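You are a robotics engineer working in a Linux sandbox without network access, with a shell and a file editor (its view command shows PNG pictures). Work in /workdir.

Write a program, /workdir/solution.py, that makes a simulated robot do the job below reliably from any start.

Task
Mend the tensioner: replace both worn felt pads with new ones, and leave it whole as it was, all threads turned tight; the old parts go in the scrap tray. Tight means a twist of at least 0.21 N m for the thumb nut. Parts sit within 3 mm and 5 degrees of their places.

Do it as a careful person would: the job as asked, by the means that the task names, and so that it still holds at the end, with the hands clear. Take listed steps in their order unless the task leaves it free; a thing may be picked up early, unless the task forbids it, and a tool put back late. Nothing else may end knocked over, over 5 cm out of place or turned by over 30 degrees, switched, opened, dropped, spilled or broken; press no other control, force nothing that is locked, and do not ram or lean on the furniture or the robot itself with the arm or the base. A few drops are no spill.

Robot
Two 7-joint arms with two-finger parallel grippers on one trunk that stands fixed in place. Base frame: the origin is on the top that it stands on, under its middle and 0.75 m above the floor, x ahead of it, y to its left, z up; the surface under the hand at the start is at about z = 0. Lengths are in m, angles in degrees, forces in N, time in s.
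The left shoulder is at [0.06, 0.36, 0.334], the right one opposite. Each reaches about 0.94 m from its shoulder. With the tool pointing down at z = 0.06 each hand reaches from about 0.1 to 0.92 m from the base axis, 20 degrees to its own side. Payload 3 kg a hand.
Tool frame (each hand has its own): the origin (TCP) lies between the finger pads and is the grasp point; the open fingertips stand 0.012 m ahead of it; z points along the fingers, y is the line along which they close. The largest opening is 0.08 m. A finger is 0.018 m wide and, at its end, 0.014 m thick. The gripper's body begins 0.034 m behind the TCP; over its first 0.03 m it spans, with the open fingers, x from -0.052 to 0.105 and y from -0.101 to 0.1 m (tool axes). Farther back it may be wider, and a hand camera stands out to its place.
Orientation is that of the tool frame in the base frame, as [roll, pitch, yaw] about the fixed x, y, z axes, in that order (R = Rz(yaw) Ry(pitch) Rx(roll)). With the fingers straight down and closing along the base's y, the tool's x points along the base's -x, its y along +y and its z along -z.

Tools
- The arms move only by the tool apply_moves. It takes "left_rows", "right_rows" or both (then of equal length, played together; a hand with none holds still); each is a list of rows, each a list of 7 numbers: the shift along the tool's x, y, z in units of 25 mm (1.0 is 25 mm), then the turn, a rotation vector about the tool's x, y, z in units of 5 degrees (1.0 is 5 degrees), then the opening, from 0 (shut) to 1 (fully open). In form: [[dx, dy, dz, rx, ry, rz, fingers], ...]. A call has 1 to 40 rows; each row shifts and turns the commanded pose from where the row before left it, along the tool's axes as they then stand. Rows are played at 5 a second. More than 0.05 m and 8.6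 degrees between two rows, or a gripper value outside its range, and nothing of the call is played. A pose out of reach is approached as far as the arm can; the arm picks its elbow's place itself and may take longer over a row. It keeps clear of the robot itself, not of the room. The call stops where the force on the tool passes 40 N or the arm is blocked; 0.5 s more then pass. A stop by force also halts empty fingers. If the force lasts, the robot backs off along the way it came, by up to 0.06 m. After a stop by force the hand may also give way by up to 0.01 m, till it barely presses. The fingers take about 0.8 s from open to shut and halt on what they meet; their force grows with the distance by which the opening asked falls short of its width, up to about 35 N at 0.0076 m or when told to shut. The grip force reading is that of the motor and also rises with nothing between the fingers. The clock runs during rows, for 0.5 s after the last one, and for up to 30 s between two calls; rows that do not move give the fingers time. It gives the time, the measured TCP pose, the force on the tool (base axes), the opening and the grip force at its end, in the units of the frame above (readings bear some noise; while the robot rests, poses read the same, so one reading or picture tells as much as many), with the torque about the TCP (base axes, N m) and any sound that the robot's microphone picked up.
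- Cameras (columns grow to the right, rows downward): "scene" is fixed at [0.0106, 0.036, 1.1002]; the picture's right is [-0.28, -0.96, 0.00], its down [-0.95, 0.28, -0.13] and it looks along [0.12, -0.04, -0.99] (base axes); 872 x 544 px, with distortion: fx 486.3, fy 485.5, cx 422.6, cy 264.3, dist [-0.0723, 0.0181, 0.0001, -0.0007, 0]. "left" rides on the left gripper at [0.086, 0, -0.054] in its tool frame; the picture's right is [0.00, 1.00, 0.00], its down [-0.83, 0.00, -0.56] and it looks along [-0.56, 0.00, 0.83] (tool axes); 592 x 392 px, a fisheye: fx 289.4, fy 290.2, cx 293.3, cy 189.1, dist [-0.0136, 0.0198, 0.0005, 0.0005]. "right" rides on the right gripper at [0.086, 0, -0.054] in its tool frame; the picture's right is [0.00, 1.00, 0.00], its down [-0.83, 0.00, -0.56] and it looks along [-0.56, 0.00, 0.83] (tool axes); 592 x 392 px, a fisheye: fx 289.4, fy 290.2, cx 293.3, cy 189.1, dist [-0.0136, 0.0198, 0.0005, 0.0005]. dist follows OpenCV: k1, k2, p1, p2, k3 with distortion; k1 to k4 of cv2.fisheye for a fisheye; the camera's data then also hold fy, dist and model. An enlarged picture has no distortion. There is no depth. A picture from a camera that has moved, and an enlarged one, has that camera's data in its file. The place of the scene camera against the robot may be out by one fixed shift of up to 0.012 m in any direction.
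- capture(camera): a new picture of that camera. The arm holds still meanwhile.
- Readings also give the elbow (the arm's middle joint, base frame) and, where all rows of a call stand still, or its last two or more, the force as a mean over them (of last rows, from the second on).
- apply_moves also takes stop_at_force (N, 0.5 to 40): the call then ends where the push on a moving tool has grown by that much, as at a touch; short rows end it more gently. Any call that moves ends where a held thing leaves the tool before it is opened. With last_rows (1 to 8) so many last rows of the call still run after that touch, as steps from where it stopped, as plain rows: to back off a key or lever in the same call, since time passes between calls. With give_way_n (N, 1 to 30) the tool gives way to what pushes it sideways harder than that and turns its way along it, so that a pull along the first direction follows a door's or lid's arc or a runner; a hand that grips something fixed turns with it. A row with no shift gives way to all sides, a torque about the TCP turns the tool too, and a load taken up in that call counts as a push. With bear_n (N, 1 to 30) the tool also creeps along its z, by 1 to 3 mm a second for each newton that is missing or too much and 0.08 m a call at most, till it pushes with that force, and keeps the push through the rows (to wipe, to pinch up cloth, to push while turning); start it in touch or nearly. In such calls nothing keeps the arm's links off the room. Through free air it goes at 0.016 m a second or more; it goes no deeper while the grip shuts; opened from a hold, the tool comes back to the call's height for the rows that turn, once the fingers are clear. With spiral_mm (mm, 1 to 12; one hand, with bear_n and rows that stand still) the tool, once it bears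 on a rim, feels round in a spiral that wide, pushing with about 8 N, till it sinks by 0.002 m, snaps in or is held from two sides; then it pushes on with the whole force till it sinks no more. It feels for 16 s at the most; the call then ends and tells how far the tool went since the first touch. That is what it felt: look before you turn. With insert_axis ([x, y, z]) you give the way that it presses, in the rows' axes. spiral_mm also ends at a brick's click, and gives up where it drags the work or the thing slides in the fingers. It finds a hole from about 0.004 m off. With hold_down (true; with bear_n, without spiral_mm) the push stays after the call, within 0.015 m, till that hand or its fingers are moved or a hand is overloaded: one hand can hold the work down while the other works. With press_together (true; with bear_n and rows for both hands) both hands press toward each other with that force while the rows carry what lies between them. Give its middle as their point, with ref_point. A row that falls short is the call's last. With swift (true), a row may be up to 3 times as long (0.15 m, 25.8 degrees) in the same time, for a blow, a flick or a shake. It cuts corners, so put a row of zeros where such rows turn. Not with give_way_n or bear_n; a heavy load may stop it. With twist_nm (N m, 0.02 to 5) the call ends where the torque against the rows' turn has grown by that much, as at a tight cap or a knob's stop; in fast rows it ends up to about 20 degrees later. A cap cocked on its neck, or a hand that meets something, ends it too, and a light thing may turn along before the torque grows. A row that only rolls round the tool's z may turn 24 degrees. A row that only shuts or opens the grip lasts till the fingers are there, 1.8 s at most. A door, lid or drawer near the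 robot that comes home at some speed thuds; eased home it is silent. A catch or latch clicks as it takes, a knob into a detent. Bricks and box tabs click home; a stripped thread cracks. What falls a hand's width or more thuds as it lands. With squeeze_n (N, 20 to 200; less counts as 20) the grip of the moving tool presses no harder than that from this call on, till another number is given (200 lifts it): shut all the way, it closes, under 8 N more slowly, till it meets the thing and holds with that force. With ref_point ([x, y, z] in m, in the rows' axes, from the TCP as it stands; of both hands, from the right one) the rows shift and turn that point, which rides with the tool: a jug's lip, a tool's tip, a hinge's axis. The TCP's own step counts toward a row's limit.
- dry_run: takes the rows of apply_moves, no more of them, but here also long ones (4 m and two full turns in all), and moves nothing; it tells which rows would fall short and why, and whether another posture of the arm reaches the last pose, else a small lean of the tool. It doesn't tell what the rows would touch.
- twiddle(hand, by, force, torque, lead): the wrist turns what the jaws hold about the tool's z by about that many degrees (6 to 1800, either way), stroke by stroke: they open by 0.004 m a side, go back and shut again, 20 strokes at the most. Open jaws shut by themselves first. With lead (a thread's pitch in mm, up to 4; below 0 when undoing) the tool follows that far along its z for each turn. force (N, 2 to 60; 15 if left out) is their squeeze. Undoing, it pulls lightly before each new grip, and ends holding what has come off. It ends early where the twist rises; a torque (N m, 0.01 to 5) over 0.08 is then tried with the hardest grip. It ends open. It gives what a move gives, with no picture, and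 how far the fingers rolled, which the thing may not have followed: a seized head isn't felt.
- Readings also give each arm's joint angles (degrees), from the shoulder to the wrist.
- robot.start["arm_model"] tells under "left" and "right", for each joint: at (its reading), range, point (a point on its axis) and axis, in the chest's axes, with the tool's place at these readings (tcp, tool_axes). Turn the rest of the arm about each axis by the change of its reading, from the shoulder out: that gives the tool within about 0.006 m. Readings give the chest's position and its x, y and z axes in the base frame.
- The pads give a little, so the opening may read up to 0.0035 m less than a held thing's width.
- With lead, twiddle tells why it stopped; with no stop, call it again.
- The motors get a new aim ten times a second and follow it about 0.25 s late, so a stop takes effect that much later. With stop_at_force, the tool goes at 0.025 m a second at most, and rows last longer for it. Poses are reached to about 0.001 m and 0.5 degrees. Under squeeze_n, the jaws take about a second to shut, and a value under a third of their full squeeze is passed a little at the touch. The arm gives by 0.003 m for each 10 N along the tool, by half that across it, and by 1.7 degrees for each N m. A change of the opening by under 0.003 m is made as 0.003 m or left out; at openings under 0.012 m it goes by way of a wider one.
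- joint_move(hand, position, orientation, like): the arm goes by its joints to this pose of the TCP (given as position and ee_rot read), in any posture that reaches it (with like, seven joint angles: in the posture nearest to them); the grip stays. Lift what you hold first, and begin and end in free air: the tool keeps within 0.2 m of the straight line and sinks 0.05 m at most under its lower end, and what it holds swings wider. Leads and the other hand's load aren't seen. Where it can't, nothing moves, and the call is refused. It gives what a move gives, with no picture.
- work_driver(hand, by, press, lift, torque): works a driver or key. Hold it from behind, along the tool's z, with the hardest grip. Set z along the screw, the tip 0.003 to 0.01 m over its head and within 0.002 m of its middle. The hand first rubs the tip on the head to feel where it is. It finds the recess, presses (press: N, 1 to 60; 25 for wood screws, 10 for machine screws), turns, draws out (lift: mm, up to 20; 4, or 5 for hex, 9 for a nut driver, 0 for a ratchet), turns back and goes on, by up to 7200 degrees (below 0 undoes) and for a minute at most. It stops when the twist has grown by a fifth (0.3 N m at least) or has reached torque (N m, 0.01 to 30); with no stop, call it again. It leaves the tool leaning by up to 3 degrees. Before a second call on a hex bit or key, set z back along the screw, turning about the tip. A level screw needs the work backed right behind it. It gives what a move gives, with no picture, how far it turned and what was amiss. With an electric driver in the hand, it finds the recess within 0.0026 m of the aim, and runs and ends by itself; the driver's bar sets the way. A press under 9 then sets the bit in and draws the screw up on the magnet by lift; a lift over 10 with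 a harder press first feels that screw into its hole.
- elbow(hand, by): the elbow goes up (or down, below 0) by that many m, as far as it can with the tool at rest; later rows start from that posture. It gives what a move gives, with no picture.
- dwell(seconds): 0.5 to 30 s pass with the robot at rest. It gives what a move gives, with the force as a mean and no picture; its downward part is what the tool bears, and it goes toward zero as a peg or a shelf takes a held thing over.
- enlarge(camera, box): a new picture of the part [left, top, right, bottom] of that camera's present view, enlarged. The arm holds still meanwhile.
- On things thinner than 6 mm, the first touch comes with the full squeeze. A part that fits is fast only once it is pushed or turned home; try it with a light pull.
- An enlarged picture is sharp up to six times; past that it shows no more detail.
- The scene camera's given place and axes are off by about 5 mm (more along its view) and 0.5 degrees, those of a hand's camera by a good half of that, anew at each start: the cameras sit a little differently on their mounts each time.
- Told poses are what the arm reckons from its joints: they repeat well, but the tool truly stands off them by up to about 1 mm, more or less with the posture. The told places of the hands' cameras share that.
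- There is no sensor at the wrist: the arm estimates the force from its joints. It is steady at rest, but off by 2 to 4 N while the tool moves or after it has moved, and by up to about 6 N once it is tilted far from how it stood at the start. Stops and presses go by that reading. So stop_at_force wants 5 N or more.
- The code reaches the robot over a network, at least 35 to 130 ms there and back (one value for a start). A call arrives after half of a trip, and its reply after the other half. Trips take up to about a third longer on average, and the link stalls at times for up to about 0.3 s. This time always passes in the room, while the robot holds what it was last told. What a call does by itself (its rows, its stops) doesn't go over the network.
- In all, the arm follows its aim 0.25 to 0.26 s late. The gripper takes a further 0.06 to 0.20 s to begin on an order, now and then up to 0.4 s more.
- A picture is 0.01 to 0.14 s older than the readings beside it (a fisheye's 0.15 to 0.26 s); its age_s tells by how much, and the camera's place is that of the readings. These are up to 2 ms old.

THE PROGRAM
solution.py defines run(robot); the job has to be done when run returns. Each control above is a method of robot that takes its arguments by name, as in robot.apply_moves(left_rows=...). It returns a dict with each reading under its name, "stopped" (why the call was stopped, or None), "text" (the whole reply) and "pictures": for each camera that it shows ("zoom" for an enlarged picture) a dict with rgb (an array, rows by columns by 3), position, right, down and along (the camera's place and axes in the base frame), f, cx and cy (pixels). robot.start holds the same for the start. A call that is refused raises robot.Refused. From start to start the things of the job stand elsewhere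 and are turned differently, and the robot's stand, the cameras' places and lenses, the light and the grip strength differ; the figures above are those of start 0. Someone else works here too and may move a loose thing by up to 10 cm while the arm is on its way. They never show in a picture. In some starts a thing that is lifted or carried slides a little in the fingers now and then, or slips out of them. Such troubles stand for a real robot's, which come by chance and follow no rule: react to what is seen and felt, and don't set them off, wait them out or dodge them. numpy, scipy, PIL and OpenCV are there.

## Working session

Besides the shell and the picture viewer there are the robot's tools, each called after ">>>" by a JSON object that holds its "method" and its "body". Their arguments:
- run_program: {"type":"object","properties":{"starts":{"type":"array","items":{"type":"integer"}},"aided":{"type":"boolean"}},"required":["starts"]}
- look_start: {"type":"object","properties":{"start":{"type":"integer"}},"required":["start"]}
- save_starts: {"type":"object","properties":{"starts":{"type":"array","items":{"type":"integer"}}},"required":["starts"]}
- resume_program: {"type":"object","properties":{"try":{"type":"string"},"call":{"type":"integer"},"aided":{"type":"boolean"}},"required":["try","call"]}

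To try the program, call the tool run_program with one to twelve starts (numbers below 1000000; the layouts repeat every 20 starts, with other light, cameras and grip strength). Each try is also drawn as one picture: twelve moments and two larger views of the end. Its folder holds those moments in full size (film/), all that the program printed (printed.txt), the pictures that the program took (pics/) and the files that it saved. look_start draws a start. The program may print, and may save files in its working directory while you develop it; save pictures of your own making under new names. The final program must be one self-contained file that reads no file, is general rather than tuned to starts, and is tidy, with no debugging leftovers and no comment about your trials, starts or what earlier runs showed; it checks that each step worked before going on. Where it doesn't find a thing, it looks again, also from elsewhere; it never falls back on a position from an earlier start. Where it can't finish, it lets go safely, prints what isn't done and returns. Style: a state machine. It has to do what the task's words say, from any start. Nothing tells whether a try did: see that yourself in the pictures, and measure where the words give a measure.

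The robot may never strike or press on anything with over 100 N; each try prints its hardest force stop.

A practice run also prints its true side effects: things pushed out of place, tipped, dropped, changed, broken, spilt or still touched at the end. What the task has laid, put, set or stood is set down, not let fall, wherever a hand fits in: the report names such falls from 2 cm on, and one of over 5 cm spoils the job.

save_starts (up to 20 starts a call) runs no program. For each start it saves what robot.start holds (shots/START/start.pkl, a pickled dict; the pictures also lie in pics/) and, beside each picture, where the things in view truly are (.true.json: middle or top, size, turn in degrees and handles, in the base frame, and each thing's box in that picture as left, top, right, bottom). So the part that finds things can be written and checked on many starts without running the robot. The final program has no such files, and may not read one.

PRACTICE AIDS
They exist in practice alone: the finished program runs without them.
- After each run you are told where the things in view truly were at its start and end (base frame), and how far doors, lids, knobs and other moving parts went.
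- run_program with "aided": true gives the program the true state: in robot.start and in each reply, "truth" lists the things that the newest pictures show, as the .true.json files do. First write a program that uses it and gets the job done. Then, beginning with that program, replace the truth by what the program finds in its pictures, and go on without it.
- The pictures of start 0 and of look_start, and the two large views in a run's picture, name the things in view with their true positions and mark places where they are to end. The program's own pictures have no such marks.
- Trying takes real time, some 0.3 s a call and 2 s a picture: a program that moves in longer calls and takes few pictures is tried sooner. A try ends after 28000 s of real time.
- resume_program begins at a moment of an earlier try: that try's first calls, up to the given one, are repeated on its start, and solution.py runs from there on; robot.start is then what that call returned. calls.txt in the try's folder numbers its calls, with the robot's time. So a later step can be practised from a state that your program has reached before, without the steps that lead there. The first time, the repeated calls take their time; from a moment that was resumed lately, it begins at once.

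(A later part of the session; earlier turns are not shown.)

View /workdir/pics/mont0.png

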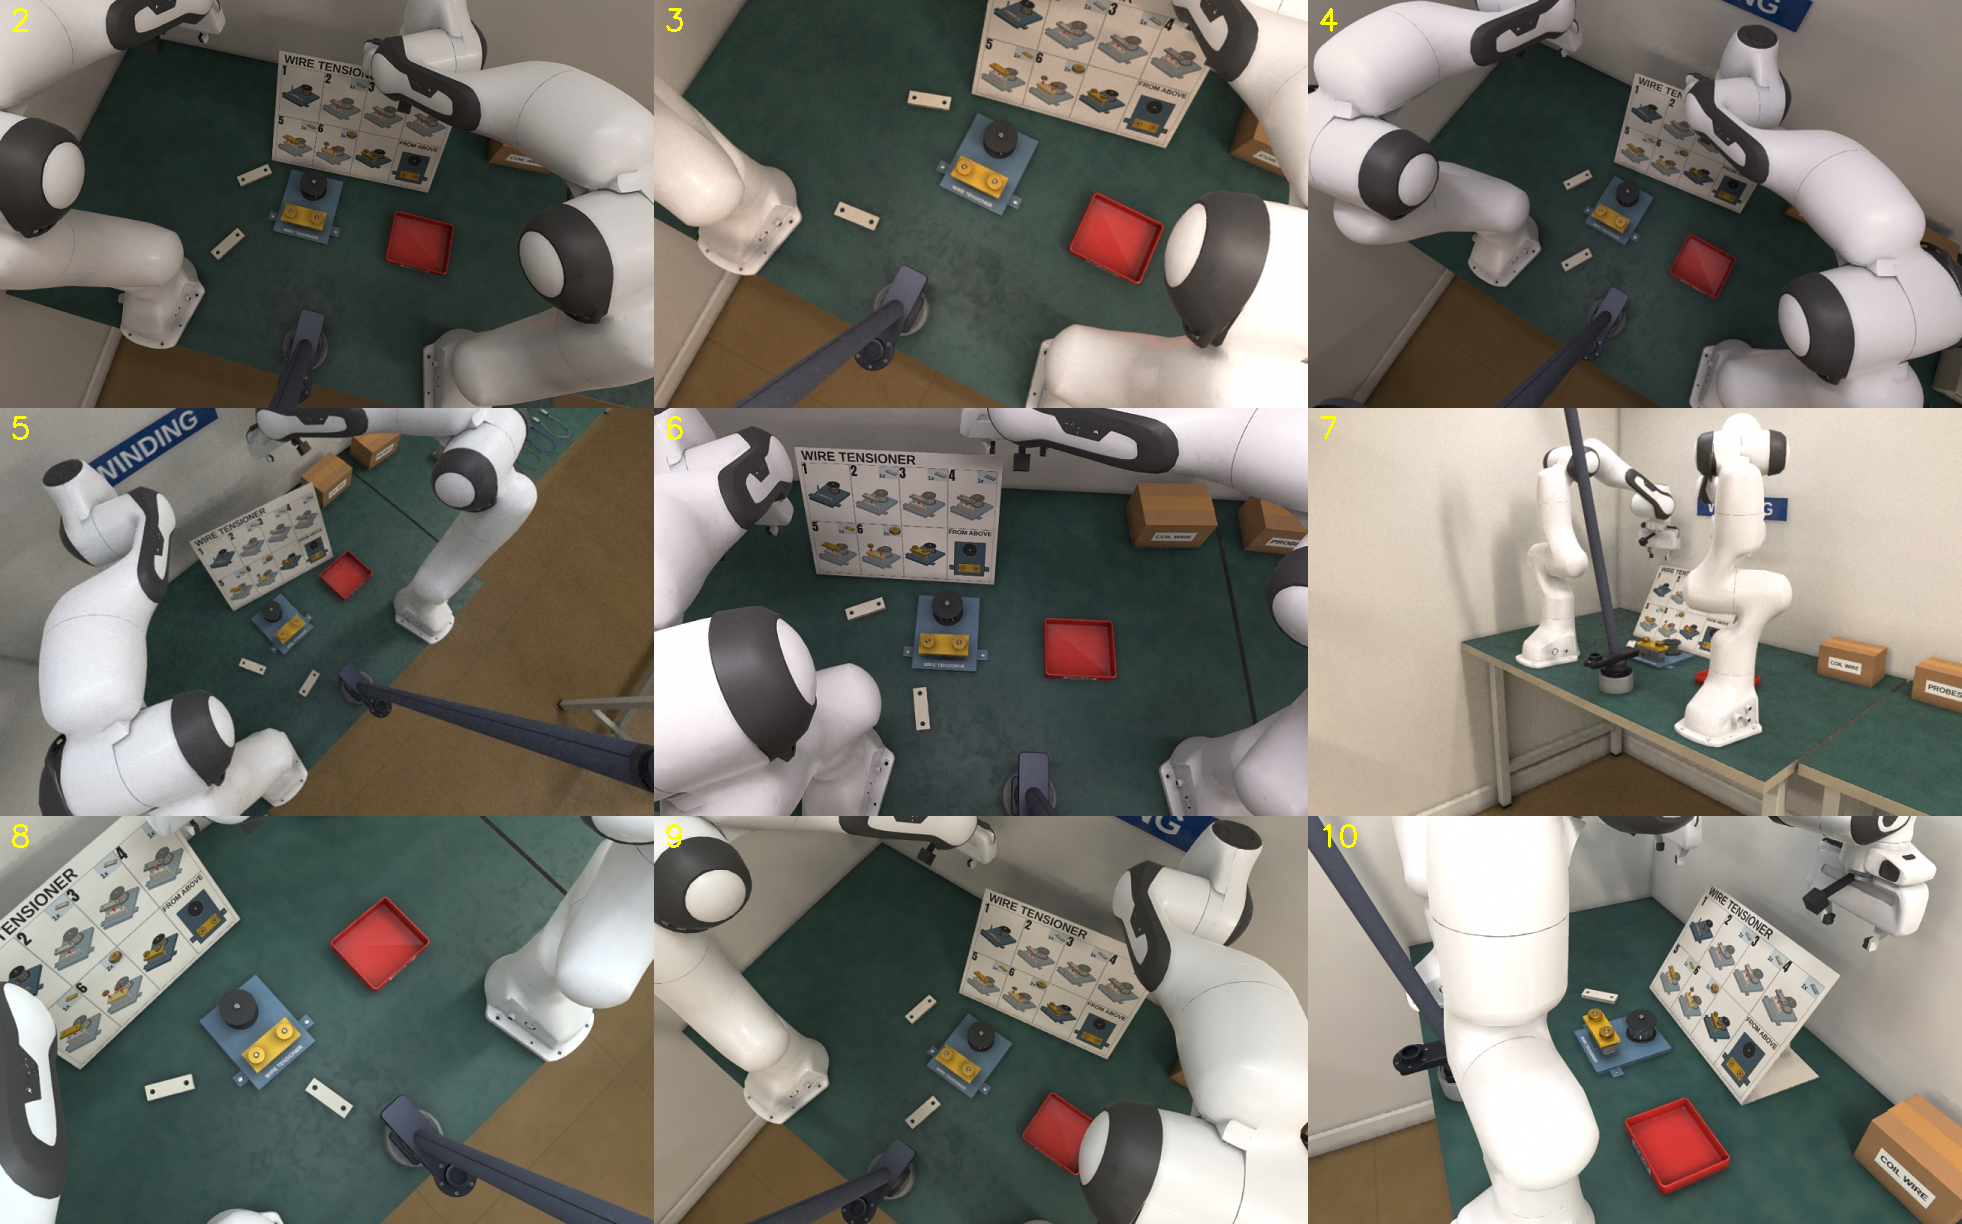

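View /workdir/pics/mont1.png

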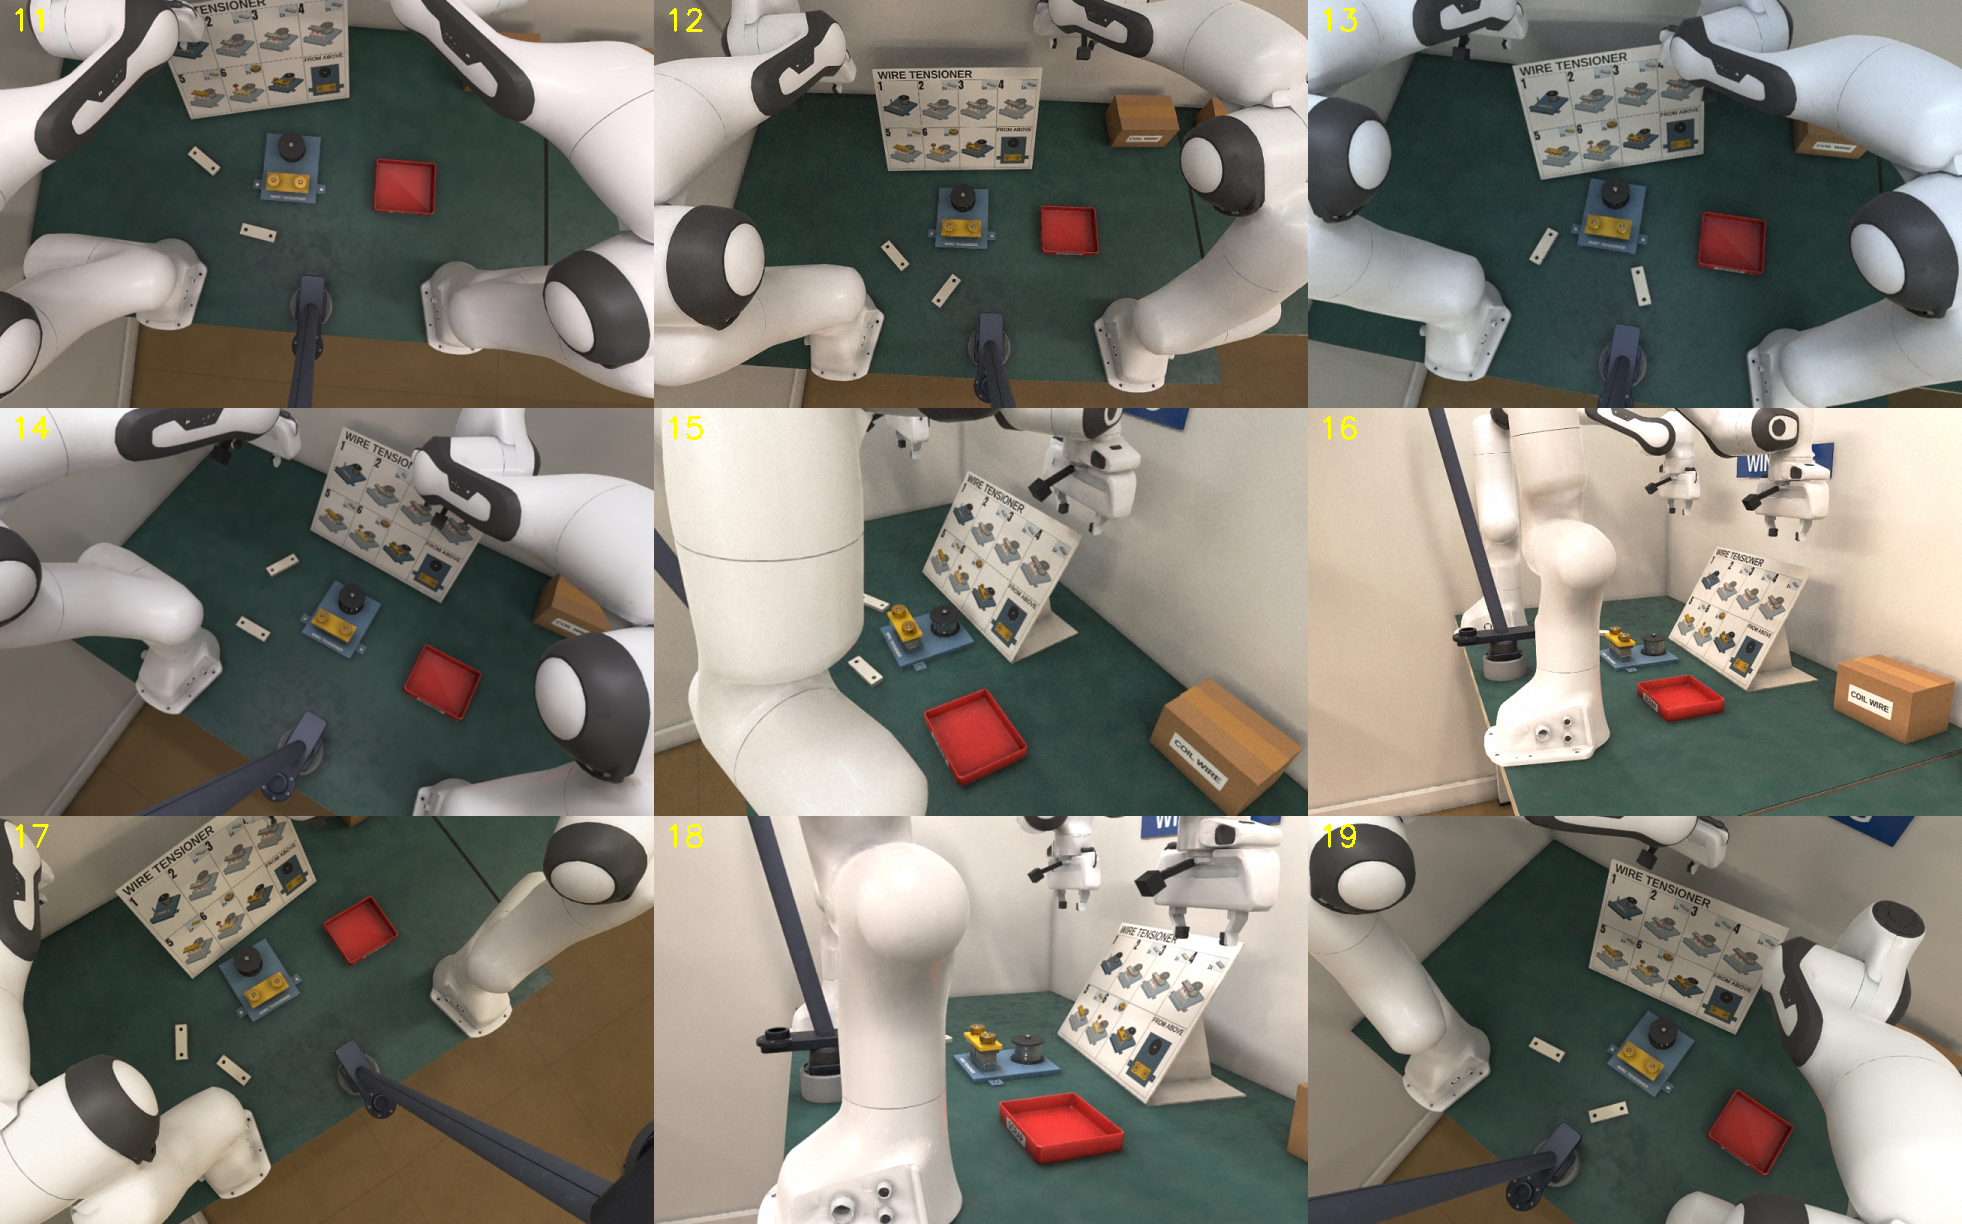

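```bash
cd /workdir; python3 -c "
import json,pickle
for s in range(20):
    d={}
    for c in ('scene','left','right'):
        t=json.load(open(f'shots/{s}/pics/000_{c}.true.json'))
        for th in t['things']:
            d[(th['name'],tuple(th.get('centre',th.get('top'))))]=th
    st=pickle.load(open(f'shots/{s}/start.pkl','rb'))
    g=[v for k,v in d.items() if k[0]=='wire guard'][0]['centre']
    print(s,'guard',g[:2],'pads',[(v['centre'][:2],v['yaw']) for k,v in d.items() if k[0]=='felt pad'],'leaf',[(v['centre'][:2],v['yaw']) for k,v in d.items() if k[0]=='leaflet'], 'tray',[(v['top'][:2]) for k,v in d.items() if k[0]=='scrap tray' and 'top' in v], 'sh', st['arm_model']['left']['point'][0][:2], st['chest position'][2], set(k[0] for k in d)-{'felt pad','wire guard','leaflet','scrap tray','thumb nut','pressure plate','worn felt pad','stock carton'})
"
```

```text
0 guard [0.287, 0.08] pads [([0.059, 0.227], -160.0), ([0.285, 0.264], -146.0)] leaf [([0.542, 0.116], -90.0)] tray [[0.307, -0.21]] sh [0.06, 0.36] 0.3339 set()
1 guard [0.287, -0.02] pads [([0.374, 0.242], 108.0), ([0.207, 0.12], -106.0)] leaf [([0.566, 0.032], -87.0)] tray [[0.307, -0.31]] sh [0.06, 0.36] 0.3338 set()
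2 guard [0.287, 0.08] pads [([0.188, 0.248], -31.0), ([0.382, 0.24], 130.0)] leaf [([0.54, 0.002], -88.0)] tray [[0.307, -0.21]] sh [0.06, 0.36] 0.334 set()
3 guard [0.287, -0.02] pads [([0.119, 0.167], -85.0), ([0.403, 0.153], -73.0)] leaf [([0.589, -0.108], -80.0)] tray [[0.307, -0.31]] sh [0.06, 0.36] 0.334 set()
4 guard [0.237, 0.13] pads [([0.093, 0.159], -30.0), ([0.304, 0.292], -30.0)] leaf [([0.533, 0.029], -84.0)] tray [[0.257, -0.16]] sh [0.06, 0.36] 0.3338 set()
5 guard [0.287, 0.03] pads [([0.12, 0.102], 104.0), ([0.292, 0.202], 26.0)] leaf [([0.537, -0.1], -103.0)] tray [[0.307, -0.26]] sh [0.06, 0.36] 0.334 set()
6 guard [0.287, 0.18] pads [([0.383, 0.369], -66.0), ([0.163, 0.22], 10.0)] leaf [([0.56, 0.287], -91.0)] tray [[0.307, -0.11]] sh [0.06, 0.36] 0.3341 set()
7 guard [0.237, 0.08] pads [([0.122, 0.163], 136.0), ([0.304, 0.252], -143.0)] leaf [([0.499, 0.137], -91.0)] tray [[0.257, -0.21]] sh [0.06, 0.36] 0.334 set()
8 guard [0.287, 0.08] pads [([0.361, 0.269], 63.0), ([0.152, 0.062], -168.0)] leaf [([0.612, 0.174], -85.0)] tray [[0.307, -0.21]] sh [0.06, 0.36] 0.3339 set()
9 guard [0.287, 0.03] pads [([0.358, 0.208], 172.0), ([0.152, 0.034], -11.0)] leaf [([0.588, -0.033], -80.0)] tray [[0.307, -0.26]] sh [0.06, 0.36] 0.3342 set()
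10 guard [0.287, -0.02] pads [([0.225, 0.305], 159.0), ([0.353, 0.158], 137.0)] leaf [([0.572, -0.073], -92.0)] tray [[0.307, -0.31]] sh [0.06, 0.36] 0.3339 set()
11 guard [0.287, 0.08] pads [([0.164, 0.147], -100.0), ([0.336, 0.305], -125.0)] leaf [([0.585, 0.17], -77.0)] tray [[0.307, -0.21]] sh [0.06, 0.36] 0.3339 set()
12 guard [0.287, 0.08] pads [([0.22, 0.254], -135.0), ([0.134, 0.112], 145.0)] leaf [([0.579, 0.1], -87.0)] tray [[0.307, -0.21]] sh [0.06, 0.36] 0.334 set()
13 guard [0.287, 0.08] pads [([0.232, 0.227], -18.0), ([0.175, -0.013], 21.0)] leaf [([0.56, 0.108], -71.0)] tray [[0.307, -0.21]] sh [0.06, 0.36] 0.334 set()
14 guard [0.287, 0.08] pads [([0.193, 0.261], 90.0), ([0.392, 0.299], 153.0)] leaf [([0.616, 0.079], -93.0)] tray [[0.307, -0.21]] sh [0.06, 0.36] 0.334 set()
15 guard [0.287, 0.08] pads [([0.263, 0.26], 122.0), ([0.18, 0.035], -72.0)] leaf [([0.541, 0.138], -85.0)] tray [[0.307, -0.21]] sh [0.06, 0.36] 0.3338 set()
16 guard [0.287, -0.02] pads [([0.33, 0.22], -30.0)] leaf [([0.574, -0.11], -92.0)] tray [[0.307, -0.31]] sh [0.06, 0.36] 0.334 set()
17 guard [0.287, 0.08] pads [([0.17, 0.25], 20.0), ([0.3, 0.326], -28.0)] leaf [([0.556, 0.031], -81.0)] tray [[0.307, -0.21]] sh [0.06, 0.36] 0.3339 set()
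18 guard [0.287, 0.03] pads [([0.233, 0.226], -165.0)] leaf [([0.605, -0.018], -96.0)] tray [[0.307, -0.26]] sh [0.06, 0.36] 0.3339 set()
19 guard [0.287, -0.02] pads [([0.19, 0.191], 98.0), ([0.157, -0.023], 141.0)] leaf [([0.561, 0.059], -81.0)] tray [[0.307, -0.31]] sh [0.06, 0.36] 0.334 set()
```

```bash
mkdir -p /workdir/dev; cd /workdir; cat > dev/base.py <<'EOF'
import pickle, time
import numpy as np, cv2
from scipy.spatial.transform import Rotation as Rot

def rpy(a): return Rot.from_euler('xyz', a, degrees=True).as_matrix()
def down(yaw, tilt=0.0):
    """tool x points along heading yaw; tilt turns about tool y"""
    c, s = np.cos(np.radians(yaw)), np.sin(np.radians(yaw))
    R = np.array([[c, s, 0], [s, -c, 0], [0, 0, -1.0]])
    return R @ Rot.from_euler('y', tilt, degrees=True).as_matrix()

class Bot:
    def __init__(s, robot):
        s.r = robot; s.last = robot.start; s.n = 0
        s.grip = {h: min(1.0, s.last[h + '_opening'] / 0.08) for h in ('left', 'right')}
    def pose(s, h): return np.array(s.last[h + '_position']), rpy(s.last[h + '_ee_rot'])
    def rows(s, h, p, R=None, grip=None, step=0.04, turn=8.0):
        p0, R0 = s.pose(h)
        R = R0 if R is None else R
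        g = s.grip[h] if grip is None else grip
        rv = Rot.from_matrix(R0.T @ R).as_rotvec()
        d = np.asarray(p) - p0
        n = int(max(1, np.ceil(np.linalg.norm(d) / step), np.ceil(np.degrees(np.linalg.norm(rv)) / turn)))
        out = []
        for i in range(n):
            Ri = R0 @ Rot.from_rotvec(rv * i / n).as_matrix()
            out.append([*(Ri.T @ d / n / 0.025), *(np.degrees(rv) / n / 5), g])
        return [[float(v) for v in r] for r in out]
    def play(s, h, rows, **kw):
        for i in range(0, len(rows), 40):
            s.last = s.r.apply_moves(**{h + '_rows': rows[i:i + 40]}, **kw)
            if s.last['stopped']: break
        s.grip[h] = rows[-1][6]
        s.show(h)
        return s.last
    def show(s, h, tag=''):
        L = s.last
        print(tag, h, 't', L['t'], L[h + '_position'], L[h + '_ee_rot'], 'F', L[h + '_contact_force'], 'M', L[h + '_moment'], 'op', L[h + '_opening'], L[h + '_finger_force'], 'q', L[h + '_joint angles'], 'stop', L['stopped'], list(L.get('pictures', {})))
    def go(s, h, p, R=None, grip=None, step=0.04, turn=8.0, **kw):
        return s.play(h, s.rows(h, p, R, grip, step, turn), **kw)
    def fingers(s, h, g, n=1, **kw):
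        return s.play(h, [[0, 0, 0, 0, 0, 0, g]] * n, **kw)
    def snap(s, cam, name, box=None):
        r = s.r.capture(camera=cam) if box is None else s.r.enlarge(camera=cam, box=box)
        P = r['pictures'][cam if box is None else 'zoom']
        P = dict(P); P['state'] = {k: v for k, v in s.last.items() if k not in ('pictures', 'arm_model')}
        P['truth'] = r.get('truth')
        pickle.dump(P, open(name + '.pkl', 'wb'))
        cv2.imwrite(name + '.png', P['rgb'][:, :, ::-1])
        return r
EOF
cat > dev/e1.py <<'EOF'
def run(robot):
    b = Bot(robot)
    print(robot.start.get('truth'))
    h = 'left'
    p, R = b.pose(h)
    t0 = time.time()
    b.go(h, p + [0, 0, 0.06])
    print('real', time.time() - t0)
    print(b.last['text']); print(b.last.keys())
    b.go(h, [0.30, 0.25, 0.30])
    b.go(h, [0.33, 0.116, 0.27])
    r = b.snap(h, 'leaf0'); print(r['text'], r.keys())
    for i, box in enumerate([[100, 60, 300, 300], [280, 60, 480, 300]]):
        r = b.snap(h, f'leafz{i}', box); print(r['text'], {k: v for k, v in r['pictures']['zoom'].items() if k != 'rgb'}, r['pictures']['zoom']['rgb'].shape)
    b.go(h, [0.287, 0.08, 0.13], down(180))
    b.snap(h, 'top0')
    b.snap(h, 'top0z', [180, 80, 400, 260])
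    b.go(h, [0.287, 0.08, 0.13], down(90))
    b.snap(h, 'top1')
    b.snap(h, 'top1z', [180, 80, 400, 260])
    b.go(h, [0.287, 0.08, 0.10], down(90))
    b.snap(h, 'top2')
    b.snap(h, 'top2z', [180, 120, 400, 300])
    b.snap('scene', 'sc')
    b.go(h, [0.287, 0.2, 0.15], down(90))
    b.go(h, [0.287, 0.19, 0.06], down(90, -40))
    b.snap(h, 'side')
    b.snap(h, 'sidez', [180, 120, 400, 300])
    b.go(h, [0.287, 0.22, 0.2], down(90))
EOF
cat dev/base.py dev/e1.py > solution.py
```

```text
(no output)
```

>>> {"method": "run_program", "body": {"starts": [0], "aided": true}}

```text
start 0: the program ran to its end; ended at 17 s after 21 calls; force stops 0; side effects: none; picture: runs/003_start0/film.png
truly, at the start (base frame, m): felt pad middle [0.059, 0.227, 0.005], turned -160.0 degrees; felt pad middle [0.285, 0.264, 0.005], turned -146.0 degrees; pressure plate middle [0.287, 0.08, 0.052], turned -90.0 degrees; wire guard middle [0.287, 0.08, 0.06], turned -90.0 degrees; thumb nut middle [0.287, 0.112, 0.072], turned -90.0 degrees; thumb nut middle [0.287, 0.048, 0.072], turned -90.0 degrees; worn felt pad middle [0.287, 0.08, 0.033], turned -90.0 degrees; worn felt pad middle [0.287, 0.08, 0.043], turned -90.0 degrees; scrap tray top [0.307, -0.21, 0.004], turned -90.0 degrees; leaflet middle [0.542, 0.116, 0.133], turned -90.0 degrees; stock carton middle [0.647, -0.44, 0.05], turned -87.0 degrees
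truly, at the end (base frame, m): felt pad middle [0.059, 0.227, 0.005], turned -160.0 degrees; felt pad middle [0.285, 0.264, 0.005], turned -146.0 degrees; pressure plate middle [0.287, 0.08, 0.052], turned -90.0 degrees; wire guard middle [0.287, 0.08, 0.06], turned -90.0 degrees; thumb nut middle [0.287, 0.112, 0.072], turned -90.0 degrees; thumb nut middle [0.287, 0.048, 0.072], turned -90.0 degrees; worn felt pad middle [0.287, 0.08, 0.033], turned -90.0 degrees; worn felt pad middle [0.287, 0.08, 0.043], turned -90.0 degrees; scrap tray top [0.307, -0.21, 0.004], turned -90.0 degrees; leaflet middle [0.542, 0.116, 0.133], turned -90.0 degrees; stock carton middle [0.647, -0.44, 0.05], turned -87.0 degrees
s: [[1.0, 0.0, 0.0], [0.0, 1.0, 0.0], [0.0, 0.0, 1.0]]
dict_keys(['stopped', 'text', 't', 'left_position', 'left_ee_rot', 'left_contact_force', 'left_moment', 'left_opening', 'left_finger_force', 'left_joint angles', 'left_elbow', 'right_position', 'right_ee_rot', 'right_contact_force', 'right_moment', 'right_opening', 'right_finger_force', 'right_joint angles', 'right_elbow', "left joints allow a turn about the tool's z of", 'chest position', 'chest axes', 'truth', 'pictures'])
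 left t 3.3 [0.3006, 0.2502, 0.2993] [179.9, 0.1, -180.0] F [2.1, 1.0, 0.0] M [-0.29, 0.14, -0.09] op 0.08 0.0 q [11.3, -55.4, 13.3, 167.8, 11.7, 67.3, 14.4] stop None []
 left t 4.8 [0.3299, 0.1157, 0.2705] [179.9, 0.0, -180.0] F [1.5, 2.0, -0.7] M [-0.22, 0.0, 0.11] op 0.08 0.0 q [14.6, -31.3, 28.0, 155.9, 17.6, 53.7, 28.4] stop None []
taken dict_keys(['stopped', 'text', 'taken', 'truth', 'pictures'])
1.94 times; it has an f, cx and cy of its own {'position': array([0.2435, 0.1164, 0.3254]), 'right': array([3.0e-04, 1.0e+00, 1.8e-03]), 'down': array([ 0.8264, -0.0013,  0.5632]), 'along': array([ 0.5632,  0.0014, -0.8264]), 'f': 561.0, 'cx': 530.5, 'cy': 321.6, 'age_s': 0.2} (592, 592, 3)
1.96 times; it has an f, cx and cy of its own {'position': array([0.2435, 0.1165, 0.3254]), 'right': array([3.0e-04, 1.0e+00, 1.5e-03]), 'down': array([ 0.8263, -0.0011,  0.5633]), 'along': array([ 0.5633,  0.0011, -0.8263]), 'f': 568.4, 'cx': 76.5, 'cy': 321.6, 'age_s': 0.18} (592, 592, 3)
 left t 6.3 [0.2875, 0.0794, 0.1302] [179.9, -0.1, -180.0] F [1.7, 1.3, 0.4] M [-0.22, 0.15, -0.09] op 0.08 0.1 q [12.5, -8.5, 41.8, 162.9, 13.8, 24.2, 41.4] stop None []
 left t 9.4 [0.2871, 0.0807, 0.1307] [179.8, 0.3, 89.6] F [1.3, 1.0, -0.1] M [-0.2, -0.02, 0.02] op 0.08 0.1 q [24.6, -7.7, 28.6, 163.6, 9.4, 23.1, -46.0] stop None []
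 left t 10.3 [0.2864, 0.08, 0.0992] [-179.7, 0.0, 90.4] F [0.4, 1.7, -1.1] M [-0.5, -0.06, 0.0] op 0.08 0.0 q [21.8, 0.0, 29.3, 163.1, 0.8, 17.0, -39.3] stop None []
 left t 12.4 [0.2868, 0.1999, 0.1502] [-180.0, 0.1, 90.0] F [1.5, 0.7, 1.5] M [-0.13, 0.03, 0.09] op 0.08 0.0 q [-8.8, -41.3, 61.1, 173.8, 55.6, 44.5, -91.1] stop None []
 left t 14.2 [0.288, 0.1904, 0.06] [179.6, 39.8, 89.9] F [2.3, 2.3, -0.8] M [-0.37, 0.13, -0.23] op 0.08 0.1 q [-42.3, 10.3, 66.1, 167.9, 107.2, 28.2, -173.2] stop None []
 left t 16.7 [0.2865, 0.2138, 0.1716] [179.8, 7.9, 89.7] F [1.8, 1.2, -0.7] M [-0.26, 0.06, -0.09] op 0.08 0.1 q [-70.4, 21.9, 108.5, 152.2, 152.2, -32.9, -208.5] stop None []
```

```bash
cd /workdir; ls runs/003_start0 runs/003_start0/*/ | head -80; head -c 2500 runs/003_start0/printed.txt | tail -c 100; grep -n "turn about" runs/003_start0/printed.txt | head -3; cat runs/003_start0/calls.txt | cut -c1-200
```

```text
runs/003_start0:
calls.txt
film
film.png
leaf0.pkl
leaf0.png
leafz0.pkl
leafz0.png
leafz1.pkl
leafz1.png
pics
printed.txt
sc.pkl
sc.png
side.pkl
side.png
sidez.pkl
sidez.png
solution.py
top0.pkl
top0.png
top0z.pkl
top0z.png
top1.pkl
top1.png
top1z.pkl
top1z.png
top2.pkl
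top2.png
top2z.pkl
top2z.png

runs/003_start0/film/:
00_0s.png
01_0s.png
02_6s.png
03_6s.png
04_6s.png
05_10s.png
06_10s.png
07_17s.png
08_17s.png
09_17s.png
10_17s.png
11_17s.png

runs/003_start0/pics/:
000_left.json
000_left.png
000_right.json
000_right.png
000_scene.json
000_scene.png
004_left.json
004_left.png
005_zoom.json
005_zoom.png
006_zoom.json
006_zoom.png
009_left.json
009_left.png
010_zoom.json
010_zoom.png
012_left.json
012_left.png
013_zoom.json
013_zoom.png
015_left.json
015_left.png
016_zoom.json
016_zoom.png
017_scene.json
017_scene.png
020_left.json
020_left.png
021_zoom.json
021_zoom.png
0.0, 0.0], [0.0, 1.0, 0.0], [0.0, 0.0, 1.0]]
dict_keys(['stopped', 'text', 't', 'left_position', 'le21:left joints allow a turn about the tool's z of: [210.0, -120.0]
24:dict_keys(['stopped', 'text', 't', 'left_position', 'left_ee_rot', 'left_contact_force', 'left_moment', 'left_opening', 'left_finger_force', 'left_joint angles', 'left_elbow', 'right_position', 'right_ee_rot', 'right_contact_force', 'right_moment', 'right_opening', 'right_finger_force', 'right_joint angles', 'right_elbow', "left joints allow a turn about the tool's z of", 'chest position', 'chest axes', 'truth', 'pictures'])
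1 1.0 s apply_moves
2 3.3 s apply_moves
3 4.8 s apply_moves
4 4.8 s capture
5 4.9 s enlarge
6 5.0 s enlarge
7 6.3 s apply_moves
8 6.4 s capture
9 6.5 s enlarge
10 9.4 s apply_moves
11 9.5 s capture
12 9.6 s enlarge
13 10.3 s apply_moves
14 10.4 s capture
15 10.4 s enlarge
16 10.5 s capture
17 12.4 s apply_moves
18 14.2 s apply_moves
19 14.2 s capture
20 14.3 s enlarge
21 16.7 s apply_moves
```

View /workdir/runs/003_start0/film.png

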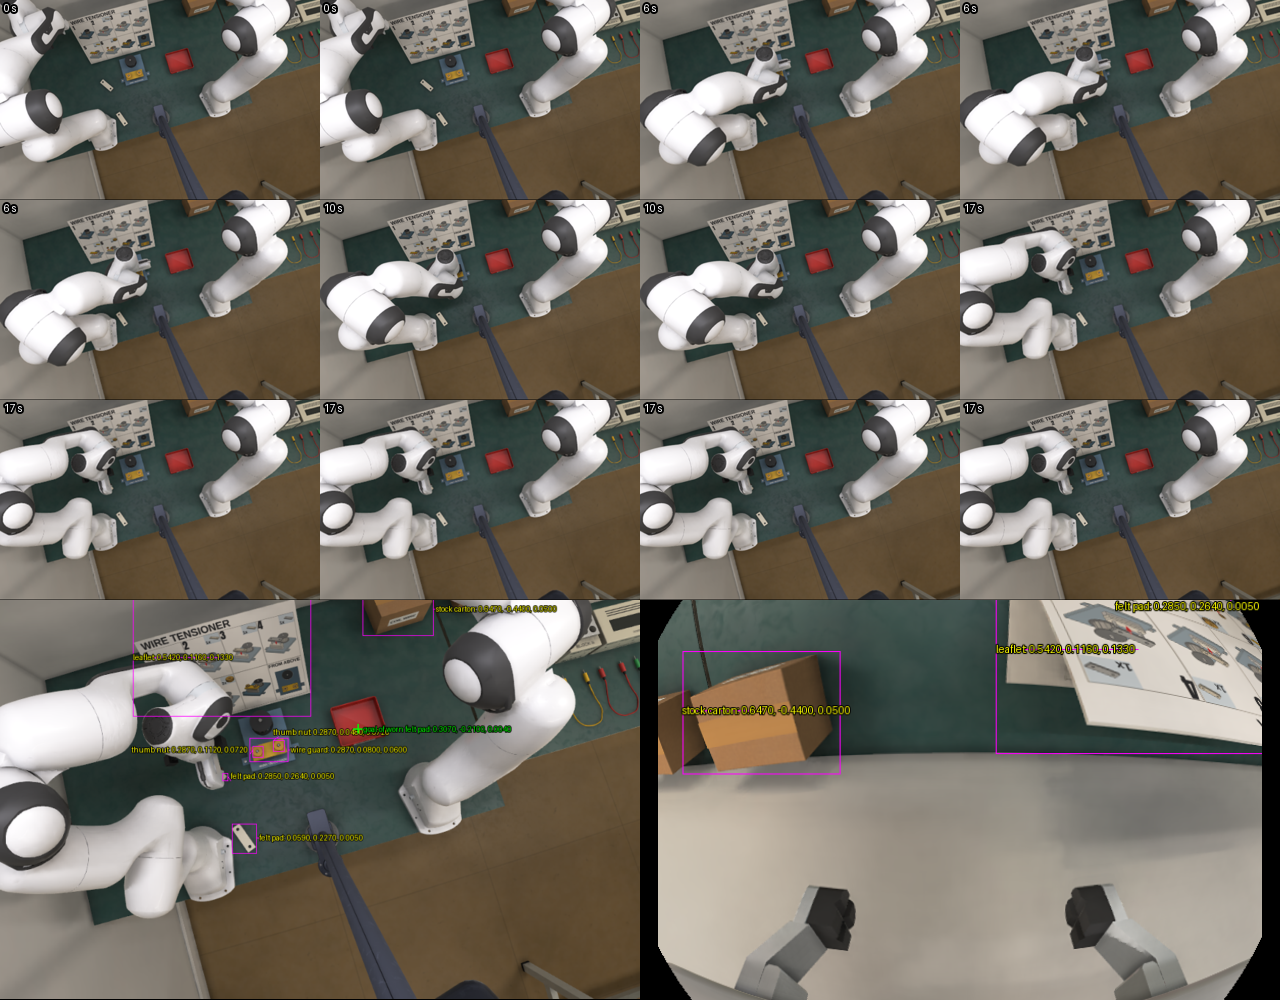

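```bash
cd /workdir/runs/003_start0; python3 -c "
import cv2,numpy as np
def r(n,rot=False):
    im=cv2.imread(n+'.png'); 
    if rot: im=im[::-1,::-1]
    o=np.zeros((592,592,3),np.uint8); o[:im.shape[0],:im.shape[1]]=im; print(n,im.shape); return o
cv2.imwrite('/workdir/pics/a.png',np.hstack([r('leaf0',1),r('leafz1',1),r('leafz0',1)]))
cv2.imwrite('/workdir/pics/b.png',np.vstack([np.hstack([r('top0'),r('top1'),r('side')]),np.hstack([r('top0z'),r('top2z'),r('sidez')])]))
"
```

```text
leaf0 (392, 592, 3)
leafz1 (592, 592, 3)
leafz0 (592, 592, 3)
top0 (392, 592, 3)
top1 (392, 592, 3)
side (392, 592, 3)
top0z (592, 592, 3)
top2z (592, 592, 3)
sidez (592, 592, 3)
```

View /workdir/pics/a.png

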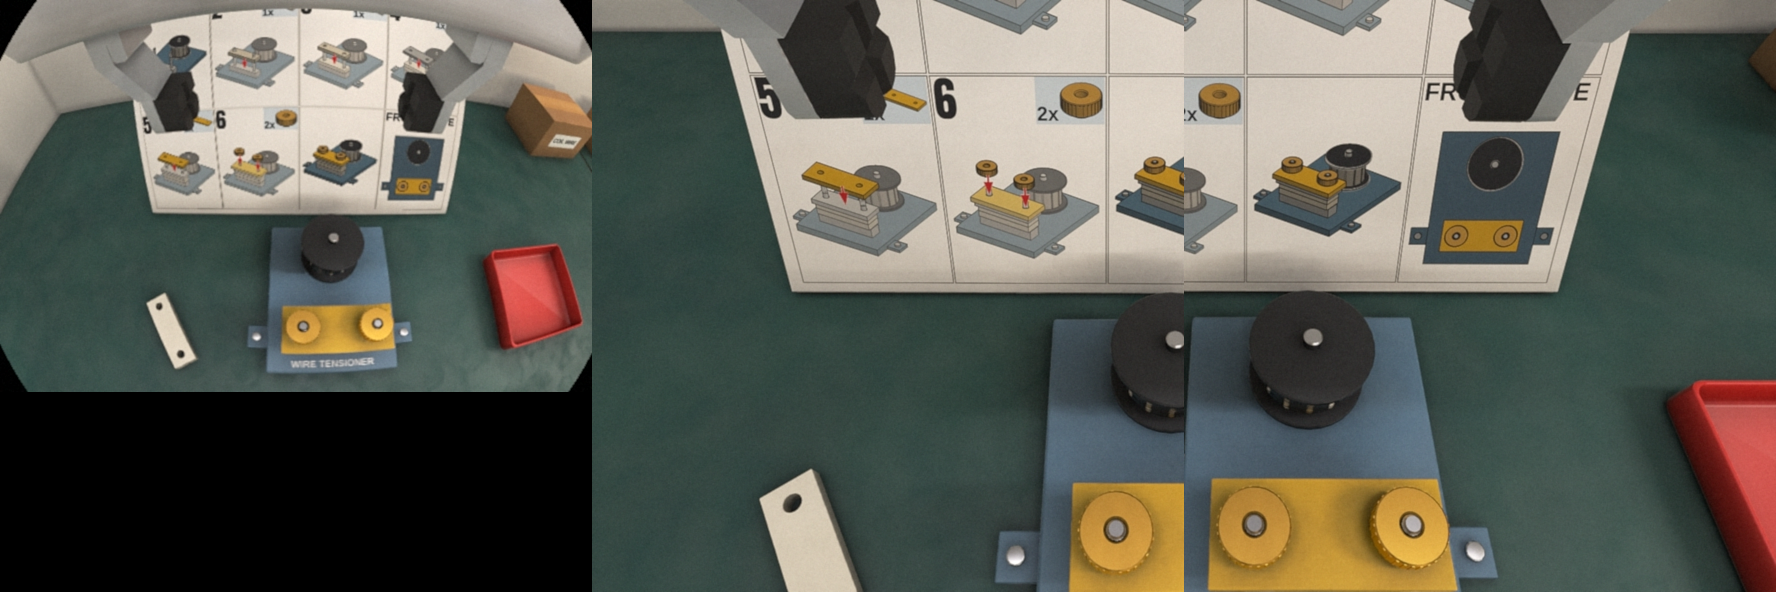

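View /workdir/pics/b.png

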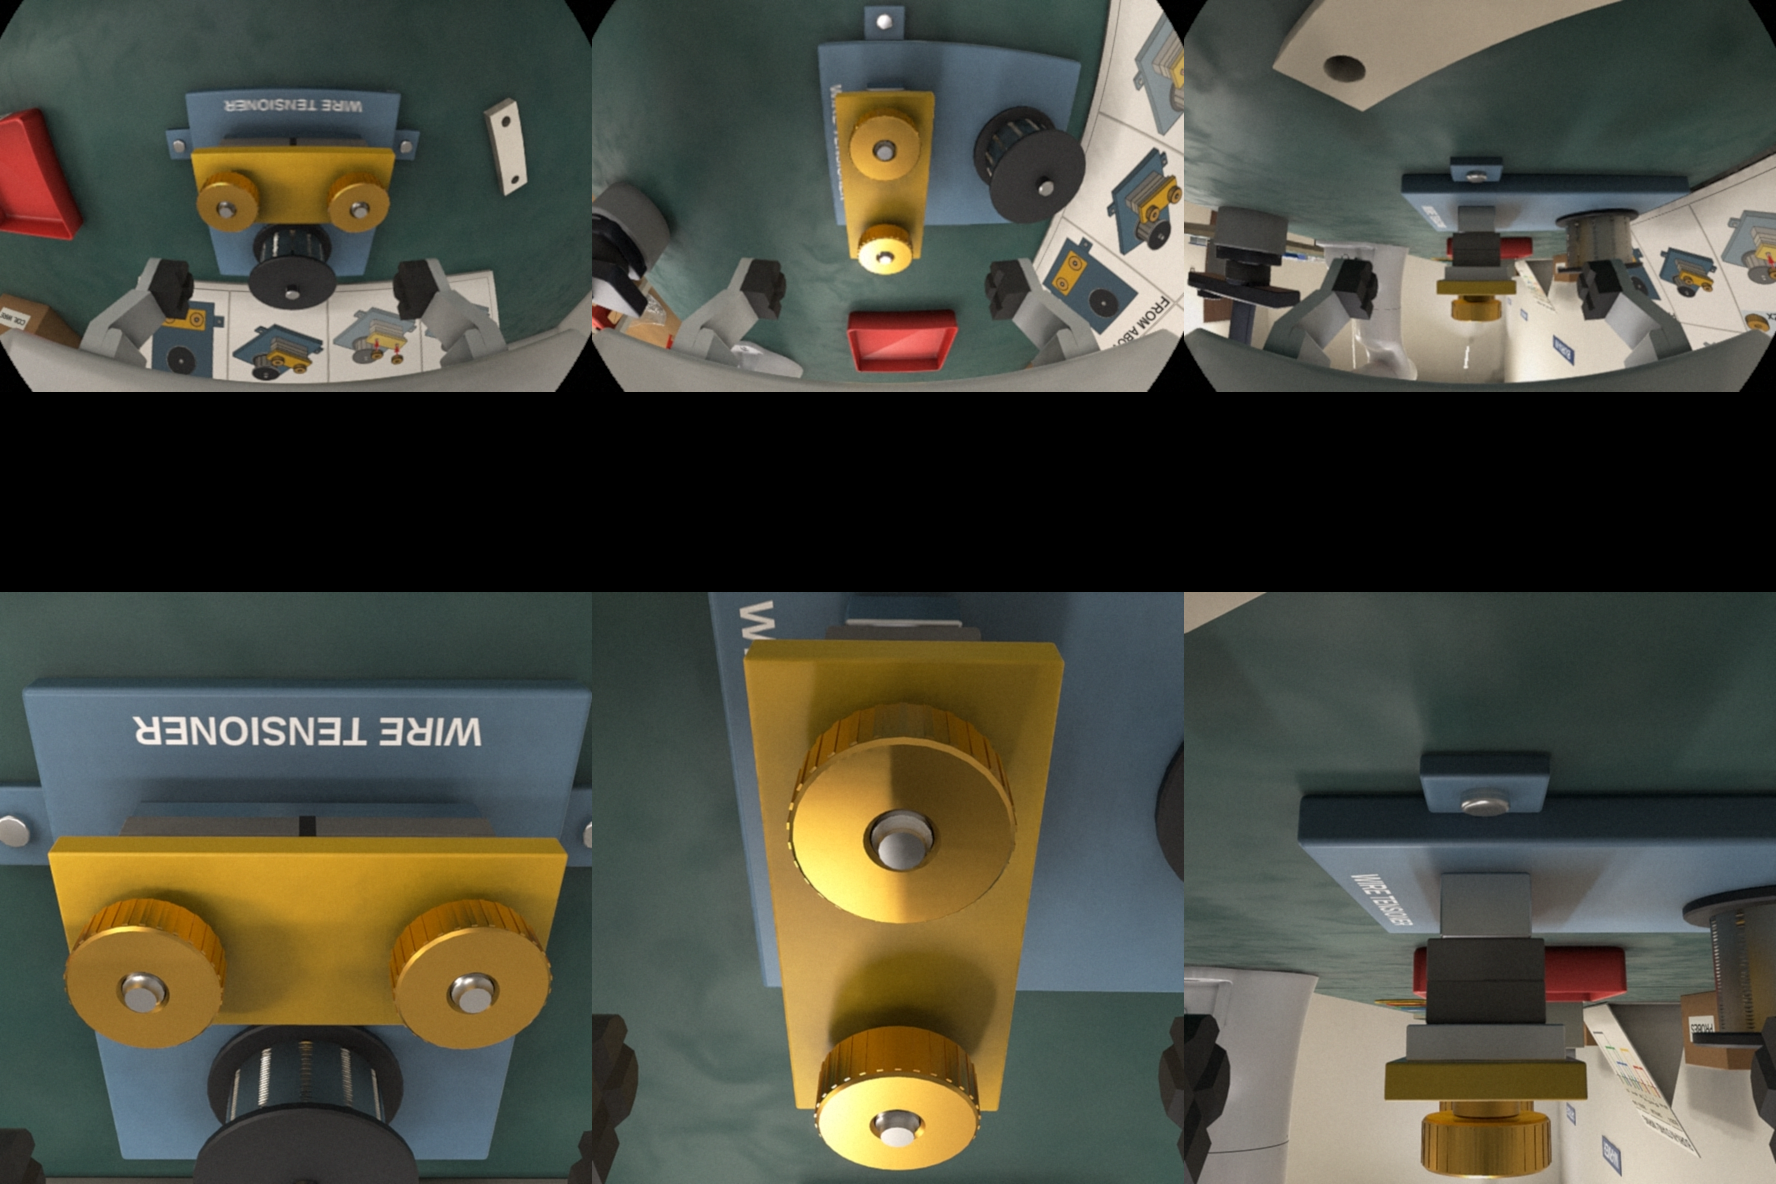

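```bash
cd /workdir; python3 - <<'EOF'
import re
s=open('dev/base.py').read()
s=s.replace("""    def pose(s, h): return np.array(s.last[h + '_position']), rpy(s.last[h + '_ee_rot'])
""","""        s.cmd = {h: s.meas(h) for h in ('left', 'right')}
    def meas(s, h): return np.array(s.last[h + '_position']), rpy(s.last[h + '_ee_rot'])
    def pose(s, h): return s.cmd[h]
    def sync(s, h): s.cmd[h] = s.meas(h)
    def call(s, h, name, **kw):
        s.last = getattr(s.r, name)(**kw); s.show(h, name)
        print('   TEXT:', [l for l in s.last['text'].split('\\n') if not l.startswith(('left', 'right', 'chest', 't:'))])
        return s.last
    def truth(s, names):
        for t in s.last.get('truth') or []:
            if t['name'] in names: print('   TRUTH', t['name'], t.get('centre'), t.get('yaw'), t.get('tilt'))
""")
s=s.replace("""        s.grip[h] = rows[-1][6]
""","""        s.grip[h] = rows[-1][6]
        p, R = s.cmd[h]
        for r in rows:
            p = p + R @ np.array(r[:3]) * 0.025; R = R @ Rot.from_rotvec(np.radians(5 * np.array(r[3:6]))).as_matrix()
        s.cmd[h] = (p, R)
        if s.last['stopped'] or 'bear_n' in kw or 'give_way_n' in kw:
            print('   TEXT:', [l for l in s.last['text'].split('\\n') if not l.startswith(('left', 'right', 'chest', 't:'))])
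            s.sync(h)
""")
s=s.replace("""        print(tag, h, 't', L['t'], L[h + '_position'], L[h + '_ee_rot'], 'F',""","""        p, R = s.meas(h); pc, Rc = s.cmd[h]
        print(tag, h[0], 't', L['t'], L[h + '_position'], L[h + '_ee_rot'], 'err', ((p - pc) * 1000).round(1), np.degrees(Rot.from_matrix(R @ Rc.T).as_rotvec()).round(1), 'F',""").replace(", list(L.get('pictures', {})))",")")
open('dev/base.py','w').write(s)
EOF
cat > dev/e2.py <<'EOF'
def run(robot):
    b = Bot(robot)
    h = 'right'
    b.go(h, [0.30, -0.1, 0.34])
    b.go(h, [0.287, 0.08, 0.2], down(-90))
    b.go(h, [0.287, 0.08, 0.11], down(-90))
    b.fingers(h, 1, 3)
    b.call(h, 'dwell', seconds=2)
    for d in ([0.3, 0, 0], [0.6, 0, 0], [1.0, 0, 0], [2, 0, 0], [1, 0, 0], [0, 0, 0], [0, 0.5, 0], [0, 1, 0], [0, 2, 0], [0, 0, 0]):
        b.go(h, np.array([0.287, 0.08, 0.11]) + np.array(d) / 1000)
    b.snap(h, 'a0', [180, 80, 400, 300])
    b.go(h, [0.287, 0.048, 0.11], grip=0.55)
    b.go(h, [0.287, 0.048, 0.081], step=0.01, stop_at_force=8)
    b.snap(h, 'a1', [200, 200, 400, 390])
    b.snap(h, 'a1f')
    for i in range(8):
        b.call(h, 'twiddle', hand=h, by=-360, force=30, torque=1.0, lead=-1.25)
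        r = b.snap(h, f'a2_{i}', [220, 240, 370, 390])
        b.last['truth'] = r['truth']; b.truth(['thumb nut'])
        if b.last['right_finger_force'] > 5: break
EOF
cat dev/base.py dev/e2.py > solution.py
```

```text
(no output)
```

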